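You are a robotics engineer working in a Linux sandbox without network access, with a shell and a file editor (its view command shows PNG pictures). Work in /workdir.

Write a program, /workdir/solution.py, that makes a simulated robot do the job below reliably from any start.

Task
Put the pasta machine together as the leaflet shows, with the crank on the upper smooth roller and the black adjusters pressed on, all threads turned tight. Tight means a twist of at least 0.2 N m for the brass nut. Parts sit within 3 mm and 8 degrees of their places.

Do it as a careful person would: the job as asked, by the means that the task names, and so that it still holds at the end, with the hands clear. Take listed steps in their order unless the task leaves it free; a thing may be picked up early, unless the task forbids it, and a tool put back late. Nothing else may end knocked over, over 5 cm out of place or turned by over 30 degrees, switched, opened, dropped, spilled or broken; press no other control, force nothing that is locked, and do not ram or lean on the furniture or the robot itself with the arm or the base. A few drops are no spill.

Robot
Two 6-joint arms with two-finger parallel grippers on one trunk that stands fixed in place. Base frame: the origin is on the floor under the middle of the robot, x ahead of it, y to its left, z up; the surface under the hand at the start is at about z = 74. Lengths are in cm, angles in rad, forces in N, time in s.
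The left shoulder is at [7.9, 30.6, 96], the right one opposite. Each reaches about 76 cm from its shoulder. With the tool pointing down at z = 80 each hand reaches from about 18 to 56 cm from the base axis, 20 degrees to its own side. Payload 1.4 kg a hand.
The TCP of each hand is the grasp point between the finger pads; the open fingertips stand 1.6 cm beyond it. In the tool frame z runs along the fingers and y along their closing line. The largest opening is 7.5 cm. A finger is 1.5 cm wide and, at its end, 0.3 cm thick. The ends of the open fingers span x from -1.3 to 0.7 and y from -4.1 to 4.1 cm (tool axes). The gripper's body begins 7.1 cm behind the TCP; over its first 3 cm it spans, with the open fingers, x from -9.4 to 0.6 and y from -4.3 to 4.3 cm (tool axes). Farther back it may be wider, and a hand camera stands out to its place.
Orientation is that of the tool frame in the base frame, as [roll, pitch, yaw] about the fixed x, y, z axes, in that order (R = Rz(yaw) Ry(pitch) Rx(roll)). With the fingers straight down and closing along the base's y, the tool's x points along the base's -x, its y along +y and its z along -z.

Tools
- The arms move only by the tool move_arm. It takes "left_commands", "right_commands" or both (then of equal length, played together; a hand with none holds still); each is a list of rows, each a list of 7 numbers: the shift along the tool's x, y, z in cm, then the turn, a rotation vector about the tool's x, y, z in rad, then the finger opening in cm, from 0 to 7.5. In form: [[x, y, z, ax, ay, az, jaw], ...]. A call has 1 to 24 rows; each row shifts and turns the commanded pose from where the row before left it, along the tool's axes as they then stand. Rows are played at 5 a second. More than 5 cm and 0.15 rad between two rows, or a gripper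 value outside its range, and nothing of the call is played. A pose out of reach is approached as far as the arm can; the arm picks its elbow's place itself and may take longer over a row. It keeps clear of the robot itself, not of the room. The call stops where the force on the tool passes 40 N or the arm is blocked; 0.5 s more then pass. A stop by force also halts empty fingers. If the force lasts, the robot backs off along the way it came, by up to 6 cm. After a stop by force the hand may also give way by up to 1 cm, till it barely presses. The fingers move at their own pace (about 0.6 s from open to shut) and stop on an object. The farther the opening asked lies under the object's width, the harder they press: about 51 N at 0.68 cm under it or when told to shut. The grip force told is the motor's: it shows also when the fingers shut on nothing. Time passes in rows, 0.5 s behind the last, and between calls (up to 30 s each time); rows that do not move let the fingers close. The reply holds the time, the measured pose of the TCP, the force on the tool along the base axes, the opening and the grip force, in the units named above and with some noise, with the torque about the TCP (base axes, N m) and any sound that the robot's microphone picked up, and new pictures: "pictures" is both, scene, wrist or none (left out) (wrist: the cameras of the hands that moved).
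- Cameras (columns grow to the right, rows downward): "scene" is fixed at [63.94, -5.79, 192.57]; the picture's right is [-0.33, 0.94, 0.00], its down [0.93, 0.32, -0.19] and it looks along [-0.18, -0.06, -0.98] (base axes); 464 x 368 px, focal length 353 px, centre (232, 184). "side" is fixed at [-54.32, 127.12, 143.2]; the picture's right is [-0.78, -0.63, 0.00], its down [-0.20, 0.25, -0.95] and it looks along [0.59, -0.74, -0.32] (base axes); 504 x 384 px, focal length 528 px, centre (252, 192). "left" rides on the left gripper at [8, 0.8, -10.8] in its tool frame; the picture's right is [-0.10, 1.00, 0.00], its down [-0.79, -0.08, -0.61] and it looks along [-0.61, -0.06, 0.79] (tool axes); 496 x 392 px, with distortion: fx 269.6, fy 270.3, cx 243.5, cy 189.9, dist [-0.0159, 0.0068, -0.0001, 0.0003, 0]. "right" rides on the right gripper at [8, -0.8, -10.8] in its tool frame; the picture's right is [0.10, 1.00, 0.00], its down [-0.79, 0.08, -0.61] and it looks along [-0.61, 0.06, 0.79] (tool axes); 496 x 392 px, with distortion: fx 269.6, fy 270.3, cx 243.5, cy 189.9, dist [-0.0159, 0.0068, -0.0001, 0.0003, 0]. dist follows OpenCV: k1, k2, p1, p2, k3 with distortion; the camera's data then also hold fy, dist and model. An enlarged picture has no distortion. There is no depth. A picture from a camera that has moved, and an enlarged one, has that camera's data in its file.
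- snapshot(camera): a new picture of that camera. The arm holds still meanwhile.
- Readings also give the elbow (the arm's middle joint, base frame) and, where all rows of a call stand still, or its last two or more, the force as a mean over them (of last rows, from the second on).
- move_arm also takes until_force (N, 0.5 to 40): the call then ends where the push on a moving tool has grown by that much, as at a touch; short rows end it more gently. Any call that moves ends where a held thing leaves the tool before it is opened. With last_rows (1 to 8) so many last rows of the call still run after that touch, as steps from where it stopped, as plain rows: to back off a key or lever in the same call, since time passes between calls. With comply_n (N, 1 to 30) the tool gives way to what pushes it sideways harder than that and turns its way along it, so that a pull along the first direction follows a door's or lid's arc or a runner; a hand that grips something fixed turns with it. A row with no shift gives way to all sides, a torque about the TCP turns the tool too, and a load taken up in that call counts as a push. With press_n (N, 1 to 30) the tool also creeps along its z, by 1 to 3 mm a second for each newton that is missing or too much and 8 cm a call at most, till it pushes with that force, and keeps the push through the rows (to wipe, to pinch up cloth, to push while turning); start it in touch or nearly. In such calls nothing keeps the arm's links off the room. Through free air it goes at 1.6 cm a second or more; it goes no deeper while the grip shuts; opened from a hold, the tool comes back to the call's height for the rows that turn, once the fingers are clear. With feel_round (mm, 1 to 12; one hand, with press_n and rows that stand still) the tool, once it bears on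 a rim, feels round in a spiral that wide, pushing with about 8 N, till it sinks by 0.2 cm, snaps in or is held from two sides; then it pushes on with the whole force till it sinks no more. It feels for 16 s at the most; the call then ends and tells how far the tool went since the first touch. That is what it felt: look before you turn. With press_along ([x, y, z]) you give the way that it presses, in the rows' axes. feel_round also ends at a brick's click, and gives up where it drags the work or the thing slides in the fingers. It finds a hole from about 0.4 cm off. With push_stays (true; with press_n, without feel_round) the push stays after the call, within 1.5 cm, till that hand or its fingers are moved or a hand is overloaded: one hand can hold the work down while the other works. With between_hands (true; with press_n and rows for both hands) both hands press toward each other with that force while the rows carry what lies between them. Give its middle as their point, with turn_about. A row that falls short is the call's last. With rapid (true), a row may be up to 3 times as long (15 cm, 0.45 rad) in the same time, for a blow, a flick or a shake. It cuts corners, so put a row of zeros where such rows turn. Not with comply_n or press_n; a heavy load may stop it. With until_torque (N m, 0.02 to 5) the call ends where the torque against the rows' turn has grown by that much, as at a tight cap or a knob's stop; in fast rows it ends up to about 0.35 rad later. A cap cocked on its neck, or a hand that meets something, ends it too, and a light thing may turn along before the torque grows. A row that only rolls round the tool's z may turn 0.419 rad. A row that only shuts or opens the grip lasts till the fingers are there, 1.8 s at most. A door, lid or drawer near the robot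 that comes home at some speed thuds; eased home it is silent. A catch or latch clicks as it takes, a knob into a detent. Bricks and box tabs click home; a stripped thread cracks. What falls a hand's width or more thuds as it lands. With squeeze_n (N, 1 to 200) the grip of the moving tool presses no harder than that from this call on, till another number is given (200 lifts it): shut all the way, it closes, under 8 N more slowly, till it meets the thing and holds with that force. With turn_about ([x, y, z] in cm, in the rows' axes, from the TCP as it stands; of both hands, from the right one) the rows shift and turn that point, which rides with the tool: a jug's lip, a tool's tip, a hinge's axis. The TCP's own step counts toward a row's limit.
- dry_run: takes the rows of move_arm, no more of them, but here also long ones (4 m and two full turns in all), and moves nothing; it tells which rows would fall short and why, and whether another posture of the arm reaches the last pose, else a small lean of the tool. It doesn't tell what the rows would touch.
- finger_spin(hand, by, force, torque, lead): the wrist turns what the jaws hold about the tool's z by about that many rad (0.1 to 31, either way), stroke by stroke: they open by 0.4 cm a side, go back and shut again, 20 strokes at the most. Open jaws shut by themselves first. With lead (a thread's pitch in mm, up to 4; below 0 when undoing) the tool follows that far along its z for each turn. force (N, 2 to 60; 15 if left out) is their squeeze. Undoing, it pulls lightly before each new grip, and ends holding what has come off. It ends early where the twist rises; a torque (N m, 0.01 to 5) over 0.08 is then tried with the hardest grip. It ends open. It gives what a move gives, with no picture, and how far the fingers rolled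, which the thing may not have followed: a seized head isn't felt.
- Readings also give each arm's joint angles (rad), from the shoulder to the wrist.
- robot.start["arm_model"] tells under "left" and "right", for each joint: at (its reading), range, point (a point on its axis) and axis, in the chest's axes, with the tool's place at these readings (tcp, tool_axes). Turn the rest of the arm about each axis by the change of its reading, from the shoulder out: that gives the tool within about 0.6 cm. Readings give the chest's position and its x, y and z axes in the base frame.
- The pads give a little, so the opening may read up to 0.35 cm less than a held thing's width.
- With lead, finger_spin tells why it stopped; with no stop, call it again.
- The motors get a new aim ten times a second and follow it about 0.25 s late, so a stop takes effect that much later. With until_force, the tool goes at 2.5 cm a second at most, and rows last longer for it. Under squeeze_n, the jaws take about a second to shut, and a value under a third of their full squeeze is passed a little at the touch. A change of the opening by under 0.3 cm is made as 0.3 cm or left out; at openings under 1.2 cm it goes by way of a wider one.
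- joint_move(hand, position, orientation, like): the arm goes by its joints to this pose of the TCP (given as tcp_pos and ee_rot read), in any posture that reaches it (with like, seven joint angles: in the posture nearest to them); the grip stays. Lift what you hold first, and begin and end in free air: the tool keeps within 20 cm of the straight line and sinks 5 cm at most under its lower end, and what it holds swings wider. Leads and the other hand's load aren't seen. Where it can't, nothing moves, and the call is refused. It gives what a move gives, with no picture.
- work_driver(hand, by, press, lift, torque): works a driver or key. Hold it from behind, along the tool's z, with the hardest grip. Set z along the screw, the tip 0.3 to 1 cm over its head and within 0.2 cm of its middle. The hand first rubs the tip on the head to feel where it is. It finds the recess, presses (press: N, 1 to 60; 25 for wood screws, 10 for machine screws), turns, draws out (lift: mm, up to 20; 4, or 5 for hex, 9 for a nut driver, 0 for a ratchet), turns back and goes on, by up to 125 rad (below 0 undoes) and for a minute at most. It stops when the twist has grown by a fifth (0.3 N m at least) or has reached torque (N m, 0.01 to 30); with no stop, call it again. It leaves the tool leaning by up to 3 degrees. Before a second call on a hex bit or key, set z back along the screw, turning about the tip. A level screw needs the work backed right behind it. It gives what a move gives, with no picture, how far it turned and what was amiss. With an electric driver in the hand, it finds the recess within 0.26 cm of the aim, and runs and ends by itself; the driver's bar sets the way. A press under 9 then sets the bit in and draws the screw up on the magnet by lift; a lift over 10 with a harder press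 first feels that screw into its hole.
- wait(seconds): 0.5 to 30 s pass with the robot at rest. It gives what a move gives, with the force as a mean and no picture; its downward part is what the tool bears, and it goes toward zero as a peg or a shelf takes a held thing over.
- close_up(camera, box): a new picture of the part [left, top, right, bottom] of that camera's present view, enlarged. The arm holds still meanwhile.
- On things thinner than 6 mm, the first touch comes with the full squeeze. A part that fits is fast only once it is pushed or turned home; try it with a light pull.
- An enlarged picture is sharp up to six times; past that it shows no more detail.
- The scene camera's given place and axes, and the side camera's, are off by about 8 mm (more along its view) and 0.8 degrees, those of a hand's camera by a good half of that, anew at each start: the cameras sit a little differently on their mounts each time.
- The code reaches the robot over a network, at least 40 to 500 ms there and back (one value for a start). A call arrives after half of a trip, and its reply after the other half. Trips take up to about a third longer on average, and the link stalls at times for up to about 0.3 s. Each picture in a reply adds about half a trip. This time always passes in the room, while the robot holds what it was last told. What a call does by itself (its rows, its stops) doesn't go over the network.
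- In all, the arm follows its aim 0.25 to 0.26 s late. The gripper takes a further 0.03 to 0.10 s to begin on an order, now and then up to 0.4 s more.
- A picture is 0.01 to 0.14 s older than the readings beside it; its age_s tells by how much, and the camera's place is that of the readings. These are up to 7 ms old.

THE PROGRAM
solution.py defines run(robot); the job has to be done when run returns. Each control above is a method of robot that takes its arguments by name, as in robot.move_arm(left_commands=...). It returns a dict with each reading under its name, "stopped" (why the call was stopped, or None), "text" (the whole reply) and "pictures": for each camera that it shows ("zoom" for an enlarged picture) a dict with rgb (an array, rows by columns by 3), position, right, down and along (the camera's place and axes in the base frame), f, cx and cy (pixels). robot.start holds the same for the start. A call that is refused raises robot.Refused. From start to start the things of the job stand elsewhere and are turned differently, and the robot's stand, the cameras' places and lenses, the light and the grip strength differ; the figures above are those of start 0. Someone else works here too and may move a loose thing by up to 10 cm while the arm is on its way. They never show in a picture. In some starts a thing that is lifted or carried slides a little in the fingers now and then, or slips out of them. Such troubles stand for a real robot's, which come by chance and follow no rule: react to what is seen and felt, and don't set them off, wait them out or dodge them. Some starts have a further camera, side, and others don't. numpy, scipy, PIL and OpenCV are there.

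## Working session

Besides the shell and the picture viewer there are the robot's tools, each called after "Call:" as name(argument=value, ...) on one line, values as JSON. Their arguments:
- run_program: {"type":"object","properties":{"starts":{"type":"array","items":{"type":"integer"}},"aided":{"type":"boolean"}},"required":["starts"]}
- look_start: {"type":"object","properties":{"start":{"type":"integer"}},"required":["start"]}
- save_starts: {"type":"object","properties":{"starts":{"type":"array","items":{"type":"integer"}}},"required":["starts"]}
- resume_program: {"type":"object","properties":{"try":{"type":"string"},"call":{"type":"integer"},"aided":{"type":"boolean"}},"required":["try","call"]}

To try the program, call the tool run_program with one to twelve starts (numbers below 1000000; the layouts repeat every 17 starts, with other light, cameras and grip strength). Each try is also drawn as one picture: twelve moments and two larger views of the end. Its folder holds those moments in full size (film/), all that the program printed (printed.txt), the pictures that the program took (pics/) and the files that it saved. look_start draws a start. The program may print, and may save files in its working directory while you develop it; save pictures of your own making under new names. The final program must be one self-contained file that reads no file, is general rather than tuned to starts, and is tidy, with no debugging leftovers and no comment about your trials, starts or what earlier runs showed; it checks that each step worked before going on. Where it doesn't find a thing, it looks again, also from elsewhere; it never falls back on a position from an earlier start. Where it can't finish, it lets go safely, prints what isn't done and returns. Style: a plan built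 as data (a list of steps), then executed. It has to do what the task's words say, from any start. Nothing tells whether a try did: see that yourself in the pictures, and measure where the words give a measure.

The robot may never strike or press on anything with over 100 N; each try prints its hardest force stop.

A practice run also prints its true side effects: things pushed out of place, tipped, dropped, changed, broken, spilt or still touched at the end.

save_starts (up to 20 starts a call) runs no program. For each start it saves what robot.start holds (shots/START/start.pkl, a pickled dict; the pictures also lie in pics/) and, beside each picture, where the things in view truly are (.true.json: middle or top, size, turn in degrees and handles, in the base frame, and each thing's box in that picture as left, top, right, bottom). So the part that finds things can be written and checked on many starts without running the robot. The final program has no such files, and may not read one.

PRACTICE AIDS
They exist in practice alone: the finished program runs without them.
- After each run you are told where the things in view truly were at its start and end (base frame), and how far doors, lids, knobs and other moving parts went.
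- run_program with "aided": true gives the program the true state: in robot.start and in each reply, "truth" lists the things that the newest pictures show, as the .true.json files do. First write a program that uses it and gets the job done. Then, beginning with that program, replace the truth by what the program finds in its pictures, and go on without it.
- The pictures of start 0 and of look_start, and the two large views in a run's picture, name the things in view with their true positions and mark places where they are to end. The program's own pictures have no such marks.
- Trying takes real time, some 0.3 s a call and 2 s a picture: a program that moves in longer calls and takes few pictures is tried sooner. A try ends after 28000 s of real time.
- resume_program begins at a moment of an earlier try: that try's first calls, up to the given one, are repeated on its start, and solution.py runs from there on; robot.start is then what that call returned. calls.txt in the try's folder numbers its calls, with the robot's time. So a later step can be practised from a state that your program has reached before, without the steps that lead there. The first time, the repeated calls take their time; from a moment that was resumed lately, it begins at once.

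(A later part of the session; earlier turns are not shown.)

```bash
cd /workdir; cat src/m_seat.py
```

```text
# ---------------------------------------------------------------- seating a part in the machine

class Seat:
    """Where a part belongs in the machine's frame, and the straight way in.

    gates are the heights over the seat at which the part can catch (at the first also by ledge lower), rest is the
    height to which it sinks by itself, shy is an offset that keeps it off its neighbours till the last gate,
    push lists the forces that send it home, and rolls are the turns about the way in with which it is put on.
    A watched seat takes only such grips as let the hand's camera see the machine."""

    def __init__(self, name, kind, T, gates, out=EZ, ledge=0.0, rest=0.0, shy=(0, 0, 0), most_lean=math.pi, push=(), rolls=(0.0,), watched=True):
        self.name, self.kind, self.T, self.gates, self.out, self.ledge, self.watched = name, kind, T, gates, out, ledge, watched
        self.rest, self.shy, self.most_lean, self.push = rest, np.array(shy, float), most_lean, push
        self.entries = [T @ turn(out, roll) for roll in rolls]

    def stations(self, world, thing, holder=None):
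        way = world.machine[:3, :3] @ self.out * (self.gates[0] + HOVER)
        most_lean = self.most_lean + 8 * DEG * bool(holder)
        return [Station(world, thing, world.machine @ T, way, True, self.watched, most_lean, holder) for T in self.entries]


HOVER = 1.2
PROBES = [math.sqrt(max(0, k - 2)) * np.array([math.cos(2.4 * k), math.sin(2.4 * k)]) for k in range(32)]


def fetch(world, seat):
    """Gets a part for this seat into a hand that can seat it, regripping on the table if need be."""
    for arm in world.arms.values():
        if arm.held:
            look_at_held(world, arm)
            T = handiest(seat.stations(world, arm.held, arm), world.obstacles()) if arm.held.kind is seat.kind else None
            if T is not None:
                return use(world, arm), T
            put_away(world, arm)
    is_found = lambda least: any(t.score > least for t in world.loose(seat.kind))
    if not is_found(0.6):
        look_over_table(world)
    if not is_found(0.6 if seat.kind in world.fallen or any(kind is seat.kind for kind, _ in world.refuted) else 0.0):
        search_closely(world, seat.kind)
    for thing in in_the_way(world, world.machine, [t for t in world.loose() if t.fell and t.score > 0.6]):
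        set_aside(world, thing)
    for _ in range(10):
        things, options = sorted(world.loose(seat.kind), key=lambda t: t.score < 0.6), []
        if not things:
            raise Trouble(f"no {seat.kind.name} is in sight")
        for thing in things:
            chain = plan_move(world, thing, seat.stations(world, thing))
            if chain:
                price = len(chain) + chain[0][0].best[chain[0][1]] / 8 + 3 * (thing.score < 0.6)
                options.append((price, len(options), thing, chain))
                if price < 2:
                    break
        if not options:
            make_room(world, things)
            continue
        _, _, thing, chain = min(options)
        start, column, station = chain[0]
        arm, T, grip = start.choice(column)
        if pick(world, use(world, arm), thing, T, grip):
            if station.final:
                return arm, station.choice(column)[1]
            put_down(world, arm, station.choice(column)[1])
    raise Trouble(f"no grip works for the {seat.kind.name}")


class Seating:
    """A held part on its way into a seat."""

    def __init__(self, world, arm, seat, T):
        self.world, self.arm, self.seat, self.thing = world, arm, seat, arm.held
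        wanted = inv(world.machine) @ T
        self.T = min((seat.kind.twin_nearest(entry, wanted) for entry in seat.entries), key=lambda entry: gap(entry, wanted)[1])
        self.hold, self.width = arm.hold, arm.width
        self.across = np.array([axis for axis in np.eye(3) if not axis @ seat.out])
        self.target, self.bias = np.zeros(3), np.zeros(3)

    def tool(self, height, aside=(0, 0, 0), twist=0.0):
        """The tool's pose with the part at this height over its seat."""
        T = nudge(self.T, np.concatenate([height * self.seat.out + aside, twist * self.seat.out]))
        return self.world.machine @ T @ inv(self.arm.grasp)

    @property
    def place(self):
        """The offset of the part's tip from its seat, in the machine's axes."""
        return (inv(self.world.machine) @ self.arm.tool @ self.arm.grasp)[:3, 3] - self.T[:3, 3]

    @property
    def height(self):
        return self.place @ self.seat.out

    @property
    def aside(self):
        return self.place - self.height * self.seat.out

    @property
    def tilt(self):
        return rotvec(inv(self.world.machine) @ self.arm.tool @ self.arm.grasp @ inv(self.T))

    def picture(self):
        """A picture of the part and its seat, already used to place the machine."""
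        world, arm = self.world, self.arm
        around = apply(world.machine, self.T[:3, 3] + np.array([(x, y, z) for x in (-4, 4) for y in (-6, 6) for z in (-3, 2)]))
        view = world.close_up(arm, np.vstack([apply(arm.tool @ arm.grasp, arm.held.shape.corners), around]), 1.0)
        if not world.sight_machine(arm, view):
            seen = world.shows_machine(arm, arm.tool[None])[0] and look_at_machine(world, arm) or look_at_machine(world, None)
            if self.seat.watched and not seen:
                raise Trouble("the machine is not where it was")
            view.T = arm.camera
        return view

    def fit_part(self, view, offset, along, sideways):
        """Fits the part near this offset from its seat, with given doubts along its way in and across it."""
        world, arm = self.world, self.arm
        T = arm.tool @ arm.grasp
        T = pose(apply(world.machine, self.T[:3, 3] + offset), T[:3, :3])
        cov = spread(np.where(self.seat.out, along, sideways), 1.5, world.machine)
        return world.sight_held(arm, view, [T], cov, T[:3, 3])

    def look_in_touch(self, gate):
        """A part that rests on a gate is at a known height; seen from above, that tells its distance from the camera."""
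        view, ray = self.picture(), self.sight
        slope = ray @ self.seat.out
        body = self.fit_part(view, self.place, 0.15, 0.15)
        if abs(slope) > 0.3:
            resting = self.fit_part(view, self.place + ray * (gate - self.height) / slope, 0.05 + 0.01 * self.seat.kind.shape.radius, 0.2)
            body = resting if resting.support > body.support - 0.05 else body
        if body.support > 0.45:
            self.arm.hold = inv(view.T) @ body.T
        trace("  in touch", self.place, self.tilt / DEG)

    def move(self, heights, aside, twist=0.0, step=0.6, **options):
        path, start = [], self.arm.tool
        for height in np.atleast_1d(heights):
            path += self.arm.line(self.tool(height, aside, twist), step, start)
            start = self.tool(height, aside, twist)
        done = self.arm.follow(path, **{"free": False, **options})
        check_hold(self.world, self.arm)
        trace("  move", np.array(heights), aside, "%.1f" % (twist / DEG), "->", self.place, self.tilt / DEG, self.arm.reply[self.arm.hand + "_wrist_force"])
        return done

    def approach(self):
        travel(self.world, self.arm, self.tool(self.seat.gates[0] + HOVER, self.seat.shy), rest=2)
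        check_hold(self.world, self.arm)
        look_at_held(self.world, self.arm, freedom=0.5, view=self.picture())
        tools = np.array([self.tool(self.seat.rest), self.tool(self.seat.gates[0])])
        room = clearance(self.world, self.arm, tools, self.arm.width, self.world.obstacles())
        trace("approach room", room, self.arm.kin.margin(tools), self.place, self.tilt / DEG)
        if room.min() < -0.25 or self.arm.kin.margin(tools).min() < -0.01:
            raise Trouble(f"{self.seat.name} has shifted too far in the fingers")
        if np.linalg.norm(self.aside - self.seat.shy) > 0.6 or np.linalg.norm(self.tilt) > 5 * DEG:
            self.move(self.seat.gates[0] + HOVER, self.seat.shy, free=True, rest=2)
            look_at_held(self.world, self.arm, freedom=0.5, view=self.picture())
        self.hold, self.arm.heard = self.arm.hold, ""

    @property
    def is_beside(self):
        return np.linalg.norm(self.aside) > 0.8

    def foot(self, gate):
        """The lowest height at which the part can catch on a gate."""
        return gate - self.seat.ledge * (gate == self.seat.gates[0])

    def is_past(self, gate):
        floor = max(g for g in (*self.seat.gates, self.seat.rest) if g < gate)
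        return self.height < self.foot(gate) - min(0.55 * (gate - floor), 0.7) and not self.is_beside

    @property
    def sight(self):
        """The camera's line of sight to the part, in the machine's axes."""
        return unit(self.T[:3, 3] + self.place - apply(inv(self.world.machine), self.arm.camera[:3, 3]))

    def probe(self, count):
        """A place on a spiral round the believed one, drawn out along the camera's line of sight."""
        sight, spot = self.across @ self.sight, PROBES[count] * (0.075 if self.seat.kind.shape.radius > 3 else 0.06)
        return (spot + 0.6 * sight * (spot @ sight)) @ self.across

    def feel_gate(self, gate):
        """Sets the part down off the middle of a gate, so that its height is known well enough to tell a shallow drop."""
        wanted = 0.65 * unit(np.cross(self.seat.out, self.sight))
        for _ in range(3):
            self.move(gate + 0.9, wanted - self.bias, free=True, rest=2)
            self.move([gate + 0.3, gate - 1.0], wanted - self.bias, step=0.45)
            self.bias += 0.65 * (self.aside - wanted)
            if np.linalg.norm(self.aside - wanted) < 0.3:
                self.look_in_touch(gate)
                break
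        self.move(gate + 1.0, self.aside)
        self.move(gate + 1.0, -self.bias, free=True)

    def tap(self, gate, count):
        """Sets the part down lightly on a gate, each time at another place round the believed one."""
        first = gate == self.seat.gates[0]
        on_rod = not first and self.seat.kind in (FRAME, BAR)
        twist = PROBES[count][0] / 90 if on_rod else PROBES[-count][1] / 300 * (count > 4 and self.seat.ledge > 0)
        if count and first:
            self.bias = np.clip(self.bias + 0.65 * (self.aside - self.target), -1.0, 1.0)
        self.target = self.probe(count)
        aside, depth = self.target - self.bias * first, 1.4 + 0.12 * min(count, 12) * on_rod
        if self.is_beside:
            self.move(self.seat.gates[0] + 1.0, self.aside)
        if count:
            self.move(max(gate + (1.0 if first else 0.75), self.height + 0.5), aside, twist, free=first)
        self.sink_to(gate + 0.7, self.seat.shy)
        if first or not self.is_beside:
            self.move([gate + 0.3, self.foot(gate) - depth][int(self.height < gate + 0.3):], aside, twist, 0.45)

    def sink_to(self, height, aside):
        """Lowers the part along its guides; where it sticks, it is eased back and pushed from another side."""
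        stalls = 0
        while self.height > height + 0.6 and not self.is_beside:
            before = self.height
            if stalls == 6:
                raise Trouble(f"{self.seat.name} jams")
            if stalls:
                self.move([before + 0.5, before - 2.5][stalls == 1:], self.aside / 2 + 2 * self.probe(stalls + 1), step=0.5)
            else:
                self.move(max(height, before - 3.5), aside, step=0.9)
            stalls = stalls + 1 if self.height > before - 0.25 else 0

    def insert(self):
        """Takes the part home, or else back out."""
        try:
            self.feed()
        except Trouble:
            if self.arm.held:
                self.withdraw()
            raise

    def feed(self):
        taps = dict.fromkeys(self.seat.gates, 0)
        if self.seat.gates[0] - self.seat.rest < 0.8:
            self.feel_gate(self.seat.gates[0])
        while not self.is_past(self.seat.gates[-1]):
            gate = next(gate for gate in taps if not self.is_past(gate))
            if taps[gate] == len(PROBES):
                raise Trouble(f"{self.seat.name} does not go in")
            self.tap(gate, taps[gate])
            if not self.is_past(gate) and (taps[gate] < 3 or taps[gate] % 3 == 0):
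                nearest = min((gate, self.foot(gate)), key=lambda height: abs(height - self.height))
                self.look_in_touch(nearest if abs(nearest - self.height) < 0.45 else self.height)
            taps[gate] += 1
        self.sink_to(self.seat.rest + 0.3, self.aside / 2)
        self.arm.load = 0.0
        self.move(self.seat.rest - 1.2, self.aside / 2, step=0.45)
        point, way = self.arm.grasp[:3, 3], -self.world.machine[:3, :3] @ self.seat.out
        self.thing.snapped = press(self.arm, self.tool(self.height - 0.2, self.aside / 2), way, point, self.seat.push)

    def withdraw(self):
        self.arm.relax()
        self.arm.load = self.seat.kind.weight
        self.move(max(self.height, self.seat.gates[0] + 2 * HOVER), self.aside, step=0.9)

    def release(self):
        self.thing.seat = self.seat.kind.twin_nearest(self.seat.T, self.T)
        self.world.filled[self.seat] = self.thing
        if self.thing not in self.world.things:
            self.world.things.append(self.thing)
        let_go(self.world, self.arm, self.width + RELEASE + 0.1)

    def take_again(self, height):
        """Grips the part anew where it has caught on its way in."""
        world, arm, thing = self.world, self.arm, self.thing
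        arm.hold, thing.seat = self.hold, moved(thing.seat, height * self.seat.out)
        travel(world, arm, self.tool(height) @ shift(z=-STAND_OFF), self.width + RELEASE + 0.1, rest=2)
        confirm_machine(world, arm)
        arm.reach(self.tool(height), 0.2, tries=2)
        close_fingers(arm, self.width)
        arm.held, thing.seat = world.filled.pop(self.seat), None
        check_hold(world, arm)
        look_at_held(world, arm, freedom=0.5, view=self.picture())


def measure(world, arm, thing, out=EZ, heights=(0.0,)):
    """How far a hand's camera shows a part out of its seat, and how well the picture bears that out."""
    poses = [world.machine @ moved(thing.seat, height * out) for height in heights]
    view = world.close_up(arm, apply(poses[0], thing.shape.corners), 4.0)
    rows = world.calibration.hand_rows(arm.hand, arm.kin, arm.q, arm.torque, view.T)
    camera = Unknown(view.T, world.calibration.expect(rows) + spread(0.1, 0.2))
    others = [Body(shape, P) for shape, P in world.built([thing])] + world.riders(arm, camera)
    fit([(view, camera)], others + [Body(thing.shape, poses[0], matched=False)], (16, 12, 8, 5, 3, 2))
    cov = spread(np.where(out, 0.3, 0.04), np.where(out * (thing.kind is CRANK), 5.0, 1.0), world.machine)
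    body = None
    for T in poses:
        if body is None or body.support < 0.7:
            other = locate(view, thing.shape, T, cov, T[:3, 3], [(b.shape, b.T) for b in others])
            body = other if body is None or other.support > body.support + 0.05 else body
    offset = (inv(world.machine) @ body.T - thing.seat)[:3, 3]
    trace("measure", thing.kind.name, "support %.2f seen %d" % (body.support, body.seen), offset, world.machine[:3, :3].T @ body.where.offset[3:] / DEG)
    snap("measure", view, others + [body])
    return offset @ out, body.support


def height_in(world, arm, seat, heights, first_look=0):
    """How far the part stands out of its seat, seen from here or else from other sides."""
    thing, glimpses = world.filled[seat], 0
    for looks in range(first_look, first_look + 4):
        if looks:
            look_from_elsewhere(world, arm, apply(world.machine @ thing.seat, thing.shape.outline), [thing])
            confirm_machine(world, arm)
        height, support = measure(world, arm, thing, seat.out, heights)
        glimpses += support > 0.5
        if support > (0.64 if seat.kind.sure > 0.6 else 0.5) or glimpses == 3:
            thing.proven = height < seat.rest + 0.25
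            return height
    world.forget(thing)
    raise Trouble(f"{seat.name} is not in its place")


def is_reversed(world, arm, bar):
    """Whether a seated bar has its pin at the wrong end; it is looked at from the side while that is in doubt."""
    lead = bar.pin[0] - bar.pin[1]
    for _ in range(4):
        if abs(lead) > 0.45:
            break
        look_from_elsewhere(world, arm, apply(world.machine @ bar.seat, bar.shape.outline), [bar])
        view = world.close_up(arm, apply(world.machine @ bar.seat, bar.shape.corners), 3.0)
        if world.sight_machine(arm, view) and abs(unit(view.T[:3, 3] - apply(world.machine, bar.seat[:3, 3])) @ world.machine[:3, 1]) < 0.85:
            evidence = pin_evidence(view, world.machine @ bar.seat, world.built([bar]) + [(hand_shape(arm.width), arm.tool)])
            lead += evidence[0] - evidence[1]
            trace("pin at seat", evidence, lead)
    return lead < -0.1


def install(world, seat):
    """Fetches a part, puts it into its seat and looks whether it is home."""
    heights = (seat.rest, *seat.gates[-2:])
    is_home = lambda height: height < seat.rest + 0.25 or seat.kind in (NUT, ADJUSTER, CRANK)
    if seat in world.filled:
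        if not is_home(height_in(world, use(world, nearest_arm(world, seat)), seat, heights, first_look=1)):
            raise Trouble(f"{seat.name} is stuck on its way in")
        return
    arm, T = fetch(world, seat)
    seating = Seating(world, arm, seat, T)
    for attempt in range(3):
        try:
            if not attempt:
                seating.approach()
            seating.insert()
        except Slipped:
            print(f"{seat.name} has left the fingers")
            if np.linalg.norm(seating.aside) > 3:
                raise
        seating.release()
        height = height_in(world, arm, seat, heights)
        if is_home(height) and not (seat.kind is BAR and is_reversed(world, arm, seating.thing)):
            return
        seating.take_again(height)
        if is_home(height):
            seating.withdraw()
            arm.hold, arm.held.pin = arm.hold @ FLIPS[1], np.zeros(4)
            raise Trouble(f"{seat.name} is the wrong way round")
    seating.withdraw()
    raise Trouble(f"{seat.name} does not go home")


def nearest_arm(world, seat):
    return min(world.arms.values(), key=lambda arm: np.linalg.norm(arm.tool[:3, 3] - apply(world.machine, seat.T[:3, 3])))


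ENDS = (("guard", -ROD), ("crank", ROD))
SEATS = ([Seat(f"the side frame at the {end} end", FRAME, shift(x, 0, 1.2), (12.0, 0.62), watched=False) for end, x in ENDS[::-1]]
         + [Seat(f"the {tier} {kind.name}", kind, shift(0, y, z), (11.95 - z,), ledge=0.55)
            for tier, z in (("lower", 5.5), ("upper", 8.1)) for kind, y in ((SMOOTH, 3.5), (RIBBED, -3.5))]
         + [Seat(f"the {side} slide block at the {end} end", BLOCK, shift(x, y, 8.7), (2.1, 1.1))
            for side, y in (("rear", 3.5), ("front", -3.5)) for end, x in ENDS]
         + [Seat(f"the top bar at the {end} end", BAR, shift(x, 0, 10.8), (2.4, 0.6)) for end, x in ENDS]
         + [Seat(f"the brass nut at the {end} end", NUT, shift(x, 0, 11.95), (1.25,), rest=0.67, most_lean=2 * DEG) for end, x in ENDS]
         + [Seat("the gear guard", GUARD, shift(-11.3, 0, 1.2), (10.8, 0.62), shy=(-0.3, 0, 0))]
         + [Seat(f"the adjuster at the {end} end", ADJUSTER, shift(x, 3.5, 12.0), (1.0,), most_lean=2 * DEG, push=(5, 10, 15, 20, 24))
            for end, x in ENDS]
         + [Seat("the crank", CRANK, shift(9.1, 3.5, 8.1), (2.1,), out=EX, push=(4,), rolls=(QUARTER, -QUARTER))])
```

```bash
cd /workdir; cat src/i_arm.py src/g_kinds.py
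```

```text
# ---------------------------------------------------------------- the arms

class Friction:
    """Learns how far each joint's command has to lead it, from the lead that is left when the joint stops."""

    LOCAL = np.array([1.5, 2.5, 2.5, 2.5, 2.0, 2.0]) * 1e-3

    def __init__(self):
        base, per_load = np.array([6, 9, 8, 19, 15, 14]) * 1e-3, np.array([0, 1.7, 1.6, 4, 4, 0]) * 1e-3
        self.terms = np.stack([base, per_load, *np.zeros((3, 6))], 1)
        self.P = np.array([np.diag(np.square([0.3 * b, 0.3 * p, 0.5 * p, l, l])) for b, p, l in zip(base, per_load, self.LOCAL)])
        self.posture = np.zeros(6)

    @staticmethod
    def features(way, torque):
        return np.stack([way, way * np.abs(torque), torque, way, np.ones(6)], 1)

    def lead(self, way, torque):
        return (self.terms * self.features(way, torque)).sum(1)

    def learn(self, q, way, torque, lead):
        keep = np.ones(5)
        keep[3:] = math.exp(-0.03 - np.linalg.norm(q - self.posture) / 0.6)
        self.posture, self.terms = q, self.terms * keep
        self.P = self.P * np.outer(keep, keep) + np.eye(5) * (1 - keep ** 2) * self.LOCAL[:, None, None] ** 2
        surprise = lead - self.lead(way, torque)
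        for j, row in enumerate(self.features(way, torque)):
            if way[j]:
                pull = self.P[j] @ row
                total = row @ pull + 0.8e-3 ** 2
                total = max(total, surprise[j] ** 2 / 16)
                self.terms[j] += pull * surprise[j] / total
                self.P[j] -= np.outer(pull, pull) / total


class Arm:
    """One arm: where it truly is, and commands that take it to true poses in spite of friction."""

    def __init__(self, robot, hand, calibration):
        self.robot, self.hand, self.calibration = robot, hand, calibration
        self.kin, self.friction = Kinematics(robot.start, hand), Friction()
        self.command = read_pose(robot.start, hand)
        self.lens = robot.start["pictures"][hand]
        self.stated_mount = inv(self.command) @ camera_pose(self.lens)
        self.jaw, self.load, self.adrift, self.calls, self.heard = WIDEST, 0.0, True, 0, ""
        self.held, self.hold, self.gripped, self.partner = None, None, None, None
        self.note(robot.start)

    def note(self, reply):
        """Takes in the readings of a reply; pose and joint readings together are steadier than either."""
        q, T = read_joints(reply, self.hand), read_pose(reply, self.hand)
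        weights = np.repeat([1 / 0.01, 1 / 1e-3], 3)
        J = self.kin.jacobian(q, T[:3, 3]) * weights[:, None]
        self.read = q + np.linalg.solve(J.T @ J + np.eye(6) / 0.4e-3 ** 2, J.T @ (weights * offset_of(T, self.kin.forward(q))))
        self.width, self.reply = reply[self.hand + "_grip_width"], reply
        self.aim = self.kin.solve(self.command)[0][0]
        self.torque = self.kin.holding_torque(self.read) + STIFFNESS * (self.aim - self.read)

    @property
    def q(self):
        return self.read + self.calibration.error(self.hand, self.torque)

    @property
    def tool(self):
        return self.kin.forward(self.q)

    @property
    def mount(self):
        return self.calibration.mount(self.hand, self.stated_mount)

    @property
    def camera(self):
        return self.tool @ self.mount

    @property
    def grasp(self):
        """The held thing's pose in the tool frame."""
        return self.mount @ self.hold

    def solids(self):
        """Shapes and poses of the arm, its hand and what that holds."""
        held = [(self.held.shape, self.tool @ self.grasp)] if self.held else []
        joints = [self.kin.root, *self.kin.solve(self.tool)[2][0]]
        return [(hand_shape(self.width), self.tool), (WRIST, self.tool), *map(limb, joints, joints[1:]), *held]

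    def lowest(self, tools, openings):
        """The height of the hand's lowest point at each of these tool poses."""
        balls = hand_balls(0, self.stated_mount[1, 3])
        heights = tools[:, 2, :3] @ balls[:, :3].T - balls[:, 3]
        fingers = heights[:, :2 * len(FINGER)].min(1) - np.abs(tools[:, 2, 1]) * openings / 2
        return tools[:, 2, 3] + np.minimum(fingers, heights[:, 2 * len(FINGER):].min(1))

    def balls(self, tools, opening):
        """Centres (n, balls, 3) and radii of the balls that fill hand and arm at these tool poses."""
        tools, own = np.reshape(tools, (-1, 4, 4)), hand_balls(opening, self.stated_mount[1, 3])
        elbow, wrist, centre = np.moveaxis(self.kin.solve(tools)[2], 1, 0)
        links = [a + s * (b - a) for a, b in ((self.kin.root + 0 * elbow, elbow), (elbow, wrist)) for s in np.linspace(0.2, 1, 5)]
        links = np.stack(links + [(wrist + centre) / 2], 1)
        hand = own[:, :3] @ tools[:, :3, :3].transpose(0, 2, 1) + tools[:, None, :3, 3]
        return np.concatenate([hand, links], 1), np.concatenate([own[:, 3], np.full(links.shape[1], LINK_RADIUS)])

    def torque_for(self, q, force, point=None):
        """Joint torques with which the hand pushes with this force (N) at a point of the tool frame."""
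        at = apply(self.kin.forward(q), (0, 0, 0) if point is None else point)
        return self.kin.jacobian(q, at)[:3].T @ force / 100

    def aims(self, path, force=(0, 0, 0), point=None):
        """Commanded joint angles that make the true ones follow a path, and the way each joint is last driven."""
        stuck, way, aims = self.q, np.zeros(6), []
        for q in path:
            driven = np.abs(q - stuck) > 0.0008
            way = np.where(driven, np.sign(q - stuck), way)
            stuck = np.where(driven, q, stuck)
            own = self.kin.holding_torque(q)
            extra = self.torque_for(q, EZ * self.load) + self.torque_for(q, np.array(force, float), point)
            lead = self.friction.lead(way, own + extra) + extra / STIFFNESS
            aims.append(stuck - self.calibration.error(self.hand, own + STIFFNESS * lead) + lead)
        return aims, way

    def rows(self, aims):
        """Rows that lead the commanded pose through these joint angles."""
        rows = []
        for q in aims:
            start, goal = self.command, self.kin.forward(np.clip(q, self.kin.least, self.kin.limits[:, 1]))
            distance, angle = gap(start, goal)
            count = math.ceil(max(distance / 4.9, angle / 0.147, 1e-6))
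            for k in range(count):
                after = between(start, goal, (k + 1) / count)
                step = inv(self.command) @ after
                rows.append([*step[:3, 3].tolist(), *rotvec(step).tolist(), self.jaw])
                self.command = after
        return rows

    def still(self, count):
        return [[0, 0, 0, 0, 0, 0, self.jaw]] * count

    def halted(self, reply):
        """After a stop the commands of both arms start afresh at about the read poses."""
        for arm in (self, self.partner):
            arm.command, arm.adrift = read_pose(reply, arm.hand), True
            arm.note(reply)

    def play(self, rows, **options):
        for first in range(0, len(rows), 24):
            reply = self.robot.move_arm(**{self.hand + "_commands": rows[first:first + 24]}, **options)
            self.heard, self.calls = self.heard + str(reply.get("heard", "")), self.calls + 1
            if reply["stopped"]:
                trace("stopped", self.hand, reply["stopped"])
                self.halted(reply)
                if "left the tool" in reply["stopped"]:
                    self.note(self.robot.wait(seconds=1.0))
                return False
            self.adrift |= "out of reach" in reply["text"]
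        self.note(reply)
        return True

    def anchor(self):
        """Sets the commanded pose, which creeps off its reckoning over many calls, to a known one; needs free air."""
        here = self.kin.forward(self.read)
        for T in (self.command, here)[int(gap(self.command, here)[0] > 3):]:
            try:
                reply = self.robot.joint_move(hand=self.hand, position=T[:3, 3].tolist(),
                                              orientation=Rotation.from_matrix(T[:3, :3]).as_euler("xyz").tolist())
            except self.robot.Refused:
                continue
            self.command, self.adrift, self.calls = T, False, 0
            return self.note(reply)

    def follow(self, path, free=True, rest=1, force=(0, 0, 0), point=None):
        """Moves along true joint angles; in free air the outcome teaches the friction model."""
        aims, way = self.aims(path, force, point)
        before = self.q
        done = self.play(self.rows(aims) + self.still(rest))
        if done and free and not self.adrift:
            extra = self.torque_for(self.read, EZ * self.load)
            own = self.kin.holding_torque(self.read) + extra
            lead = self.aim - self.read - extra / STIFFNESS
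            record("friction", self.hand, self.read, way, own, lead, self.friction.lead(way, own), self.q - before, path[-1] - self.q, len(path), rest)
            self.friction.learn(self.read, way, own, lead)
        return done

    def line(self, goal, step, start=None):
        start = self.tool if start is None else start
        distance, angle = gap(start, goal)
        count = math.ceil(max(distance, 25 * angle, 0.01) / step)
        shares = np.arange(1, count + 1) / count
        if count > 1:
            shares = np.concatenate([[0.25 / count], shares[:-1], [1 - 0.3 / count, 1]])
        return list(self.kin.solve(np.array([between(start, goal, s) for s in shares]))[0])

    def glide(self, goal, step=1.5, **options):
        return self.follow(self.line(goal, step), **options)

    def miss(self, goal, point=(0, 0, 0)):
        """From a point of the tool frame to where it would be at the goal."""
        return apply(goal, point) - apply(self.tool, point)

    def reach(self, goal, tolerance, point=(0, 0, 0), tries=3, step=1.0):
        """Glides to a pose through free air, and again while a point of the tool misses its place by too much."""
        for _ in range(tries):
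            if not self.glide(goal, step):
                raise Trouble(f"the {self.hand} hand met something")
            record("reach", self.hand, self.miss(goal, point))
            if np.linalg.norm(self.miss(goal, point)) < tolerance:
                break

    def relax(self):
        """Brings the command back to where the arm is, so that it presses on nothing."""
        self.play(self.rows([(self.aim + self.read) / 2, self.read]))

    def grip(self, opening, **options):
        self.jaw = float(np.clip(opening, 0, WIDEST))
        return self.play(self.still(2), **options)


def play_together(rows):
    """Plays rows for both arms at once."""
    length = max(map(len, rows.values())) + 2
    rows = {arm: own + arm.still(length - len(own)) for arm, own in rows.items()}
    leader = next(iter(rows))
    for first in range(0, length, 24):
        reply = leader.robot.move_arm(**{arm.hand + "_commands": own[first:first + 24] for arm, own in rows.items()})
        if reply["stopped"]:
            return leader.halted(reply)
    for arm in rows:
        arm.note(reply)
# ---------------------------------------------------------------- kinds of things: how they rest and how they are gripped

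class Rest:
    """One way of lying on the table, and how far a thing may depart from it when it lies on a rack.

    fee is the price of putting a thing down like this."""

    def __init__(self, shape, R=np.eye(4), turns=2 * math.pi, lift=0.0, slack=0.08, tilt=(0.4, 0.4), fee=0.0):
        self.down = shift(z=-apply(R, shape.corners)[:, 2].min()) @ R
        self.T, self.turns, self.slack, self.tilt, self.fee = moved(self.down, (0, 0, lift)), turns, slack, tilt, fee

    def spread(self, T, sideways, yaw=10.0):
        return spread((sideways, sideways, self.slack), (*self.tilt, yaw), T @ inv(self.T))


class Grip:
    """A tool pose in a part's frame, for fingers that open by slack. A poor grip serves only to bring the part to a handier place."""

    def __init__(self, T, width, slack, cost, poor, settled):
        self.T, self.width, self.slack, self.cost, self.poor, self.settled = T, width, slack, cost, poor, settled

    def room(self, solids):
        """How close the open hand comes to the part itself."""
        balls = hand_balls(self.width + self.slack)
        balls = np.vstack([balls - (0, 0, back, 0) for back in (0, 0.7, 1.5, 3)])
        return (solids.distance(apply(self.T, balls[:, :3])) - balls[:, 3]).min()


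def grips(point, closing, width, pitches, backs, approach=-EZ, cost=0.0, poor=False, skews=(0,), banks=(0,), depth=0.0, slack=1.3):
    """Grips that close on a point: skewed about the approach, banked toward one finger, tipped about the closing line
    and held back along the fingers. depth is the part's size across the closing line, which widens a skewed grip."""
    found = []
    for across, pitch, back, askew, bank in itertools.product((closing, -closing), pitches, backs, skews, banks):
        square = pose(point, np.array([np.cross(across, approach), across, approach]).T)
        reach = turn(EY, -pitch * DEG) @ shift(z=-back)
        price = cost + 3 * poor + 2 * (back - backs[0]) + abs(askew) / 10 + abs(bank) / 10
        span = width * math.cos(askew * DEG) + depth * math.sin(abs(askew) * DEG)
        found.append(Grip(square @ turn(EZ, askew * DEG) @ turn(EX, bank * DEG) @ reach, width,
                          (0.8 if poor else slack) + span - width, price, poor, square @ reach))
    return found


class Kind:
    def __init__(self, name, shape, girth, rests, grips=(), axis=EZ, order=1, weight=0.2, sure=0.65):
        self.name, self.shape, self.girth, self.weight, self.sure = name, shape, girth, weight, sure
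        solids = Solids([(shape, np.eye(4))])
        self.grips = [grip for grip in grips if grip.room(solids) > -0.1]
        self.rests = [Rest(shape, **rest) for rest in rests]
        self.twins = np.array([turn(axis, k * 2 * math.pi / order) for k in range(order)])

    def rest_of(self, T):
        return max(self.rests, key=lambda rest: (rest.T @ self.twins)[:, 2, :3].dot(T[2, :3]).max())

    def twin_nearest(self, T, reference):
        """Of the poses in which the thing looks the same, the one most like the reference."""
        poses = T @ self.twins
        return poses[np.einsum("nij,ij->n", poses[:, :3, :3], reference[:3, :3]).argmax()]


HALF, QUARTER, ROUND = math.pi, math.pi / 2, 72
SKEWS = (-32, -22, -11, 0, 11, 22, 32)
TIPS = (-56, -50, -42, -33, -22, -11, 0, 11, 22, 33, 42, 50, 56)
RIGHTING = [sign * a for a in (38, 45, 52, 70, 90, 110, 128, 135, 142, 160, 180) for sign in (1, -1)]
UPSIDE_DOWN = turn(EY, HALF)

ROD = 8.3
BASE = Kind("base", base_shape(), 3.0, [{}], [g for x in (-ROD, ROD) for a in range(0, 180, 15)
                                             for g in grips((x, 0, 5.8), rot(EZ * a * DEG) @ EX, 2.0, (42, 50), (0.3,))])
FRAME = Kind("side frame", frame_shape(), 1.0,
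             [dict(turns=HALF, lift=0.7, slack=0.3, tilt=(0.7, 1.5), fee=20.0), dict(R=turn(EY, QUARTER), tilt=(3, 3), slack=0.3, fee=12.0)],
             grips((0, 0, 7.8), EX, 1.4, TIPS, (0.0, 0.8), slack=3.6) + grips((0, 0, 7.8), EX, 1.4, TIPS, (0.0, 0.8), cost=3)
             + grips((0, 0, 6.5), EY, 5.7, RIGHTING[:10], (1.1, 1.45), poor=True)
             + [g for side in (1, -1) for z in (5.8, 8.3) for g in grips((0, 0, z), EY, 5.7, TIPS[::2], (1.3,), side * EX, z - 5, True)]
             + [g for side in (1, -1) for y in (5.37, -5.37)
                for g in grips((0, y, 7.5), EY, 2.45, TIPS[::2], (1.4,), side * EX, 4, True, (-18, 0, 18), depth=0.4)]
             + [g for point, approach in (((0, 5, 2.5), -EY), ((0, -5, 2.5), EY), ((0, 5, 6.5), -EY), ((0, -5, 6.5), EY), ((0, 0, 1.7), EZ))
                for g in grips(point, EX, 1.4, TIPS[::2], (0.4,), approach, 2, True)], order=2, weight=3.9)
RIBBED, SMOOTH = (Kind(name + " roller", roller_shape(name == "ribbed"), 1.0, [dict(lift=0.8, slack=0.7, tilt=(0.1, 2))],
                       grips((0, 0, 0), EY, 2.6, TIPS[2:-2], (0.4, 0.8))
                       + [g for x in (-6, -3, 0, 3, 6) for g in grips((x, 0, 0), EY, 2.6, (-42, -20, 0, 20, 42), (0.7, 1.3), cost=abs(x) / 2, poor=True)],
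                       EX, ROUND, weight, sure=0.55) for name, weight in (("ribbed", 3.0), ("smooth", 4.2)))
SPINDLE = Shape().rod(0, (0, 0), -7.5, 7.5, 1.3).rod(0, (0, 0), -11.2, 11.2, 0.66).finish()
GEAR = np.array([(x, math.cos(a * DEG), math.sin(a * DEG)) for x in (-9.95, -9.65, -9.35) for a in range(0, 360, 15)])
BLOCK = Kind("slide block", block_shape(), 0.6,
             [dict(turns=HALF), dict(R=turn(EX, QUARTER), tilt=(6, 0.4), fee=8.0), dict(R=turn(EY, QUARTER), tilt=(0.4, 6), fee=12.0),
              dict(R=UPSIDE_DOWN, turns=HALF, fee=12.0)],
             grips((0, 0, 1.6), EX, 2.4, TIPS, (0.8, 1.15))
             + [g for closing, width, depth in ((EX, 2.4, 1.9), (EY, 1.9, 2.4))
                for g in grips((0, 0, 1.6), closing, width, (0, 22, 42, 50, 54), (1.0, 1.4), poor=True, skews=SKEWS, depth=depth)
                + grips((0, 0, 1.75), closing, width, (50, 54), (1.0, 1.4), poor=True, skews=SKEWS[1:-1], banks=(-31, -20, 20, 31), depth=depth)
                + grips((0, 0, 1.25), closing, width, RIGHTING, (1.0, 1.45), poor=True)], order=2, weight=0.05)
BAR = Kind("top bar", bar_shape(), 0.6,
           [dict(lift=0.6, slack=0.7, tilt=(8, 3)), dict(R=turn(EY, QUARTER), fee=12.0), dict(R=turn(EY, -QUARTER), fee=12.0),
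            dict(R=UPSIDE_DOWN @ turn(EX, 5.7 * DEG), tilt=(1, 3), fee=12.0), dict(R=turn(EX, QUARTER), fee=30.0)],
           grips((0, 0, 0.7), EX, 1.6, TIPS, (0.9, 1.2)) + grips((0, -2, 0.7), EX, 1.6, TIPS, (0.9, 1.2), cost=1)
           + grips((0, 1.6, 0.7), EX, 1.6, TIPS, (0.9, 1.2), cost=1)
           + [g for a in range(-45, 46, 15) for g in grips((0, 3.5, 1.8), rot(EZ * a * DEG) @ EY, 0.6, TIPS, (1.2,), cost=abs(a) / 20, poor=True)]
           + grips((0, 3.5, 1.7), EY, 0.6, RIGHTING[:6], (1.4,), poor=True) + grips((0, 2, 0.6), EX, 1.6, RIGHTING, (1.0, 1.4), poor=True)
           + [g for side in (1, -1) for g in grips((0, 0, 0.6), EZ, 1.2, TIPS[2:-2], (1.1,), approach=side * EX, poor=True)],
           weight=1.0)
PIN = with_pin(Shape(0.05)).finish()
FLIPS = np.array([shift(z=0.6) @ R @ shift(z=-0.6) for R in (np.eye(4), turn(EZ, HALF), turn(EY, HALF), turn(EX, HALF))])
NUT = Kind("brass nut", nut_shape(), 0.7, [dict(turns=0), dict(R=turn(EY, QUARTER), fee=8.0), dict(R=UPSIDE_DOWN, turns=0, fee=12.0)],
           grips((0, 0, 1.35), EX, 2.44, TIPS, (0.8, 1.15)) + grips((0, 0, 1.2), EX, 2.44, RIGHTING, (1.0, 1.45), poor=True)
           + grips((0, 0, 1.6), EX, 2.44, (56,), (1.1, 1.45), poor=True, banks=(-31, -20, 0, 20, 31))
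           + grips((0, 0, 0.95), EZ, 1.9, (0,), (0.7, 1.2), EX, poor=True, skews=(-15, 0, 15), depth=2.0), order=ROUND)
GUARD = Kind("gear guard", guard_shape(), 1.2, [{}] + [dict(R=turn(axis, side * QUARTER), fee=12.0) for axis in (EY, EX) for side in (1, -1)],
             grips((-0.85, 0, 10.0), EX, 0.94, TIPS, (0.9, 1.2)) + grips((-0.85, 0, 10.0), EY, 5.0, TIPS, (0.9, 1.2), cost=0.5)
             + grips((-0.85, 0, 9.9), EY, 5.0, RIGHTING[:10], (1.45,), poor=True)
             + grips((-0.85, 0, 10.0), EX, 0.94, RIGHTING[6:10], (0.9,), poor=True), weight=1.0)
ADJUSTER = Kind("adjuster", adjuster_shape(), 0.6, [dict(R=turn(EY, QUARTER), tilt=(0.4, 6)), dict(turns=0), dict(R=UPSIDE_DOWN, turns=0, fee=12.0)],
                grips((0, 0, 2.7), EX, 2.3, (0, *range(-135, -29, 15), *range(30, 136, 15)), (0.3, 0.8, 1.1))
                + grips((0, 0, 2.5), EX, 2.3, RIGHTING[12:], (1.0, 1.4), poor=True)
                + grips((0, 0, 1.7), EZ, 3.4, (0,), (0.7, 1.2), EX, poor=True, skews=(-15, 0, 15), depth=2.0), order=ROUND, weight=0.1)
CRANK = Kind("crank", crank_shape(), 0.7, [dict(R=turn(EX, side * QUARTER)) for side in (1, -1)],
             [g for side in (1, -1) for g in grips((5.6, 0, -5.5), EZ, 2.0, TIPS[2:-2], (0.8, 1.0), -side * EY)
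              + grips((5.6, 0, -5.5), EZ, 2.0, TIPS, (1.2,), -side * EY, poor=True, skews=(-20, 0, 20), depth=2.0)
              + grips((2.95, 0, -2.8), EX, 0.5, TIPS, (1.1,), -side * EY, poor=True, skews=(-20, 0, 20), depth=2.0)], weight=0.8, sure=0.6)
ROLLER_RACK = Kind("roller rack", roller_rack_shape(), 2.5, [dict(turns=HALF)])
FRAME_RACK = Kind("frame rack", frame_rack_shape(), 1.0, [dict(turns=HALF)])
BAR_RACK = Kind("bar rack", bar_rack_shape(), 0.5, [dict(turns=HALF)])
KIT = {GUARD: 1, FRAME: 2, RIBBED: 2, SMOOTH: 2, BAR: 2, CRANK: 1, BLOCK: 4, NUT: 2, ADJUSTER: 2, ROLLER_RACK: 1, FRAME_RACK: 1, BAR_RACK: 1}
```

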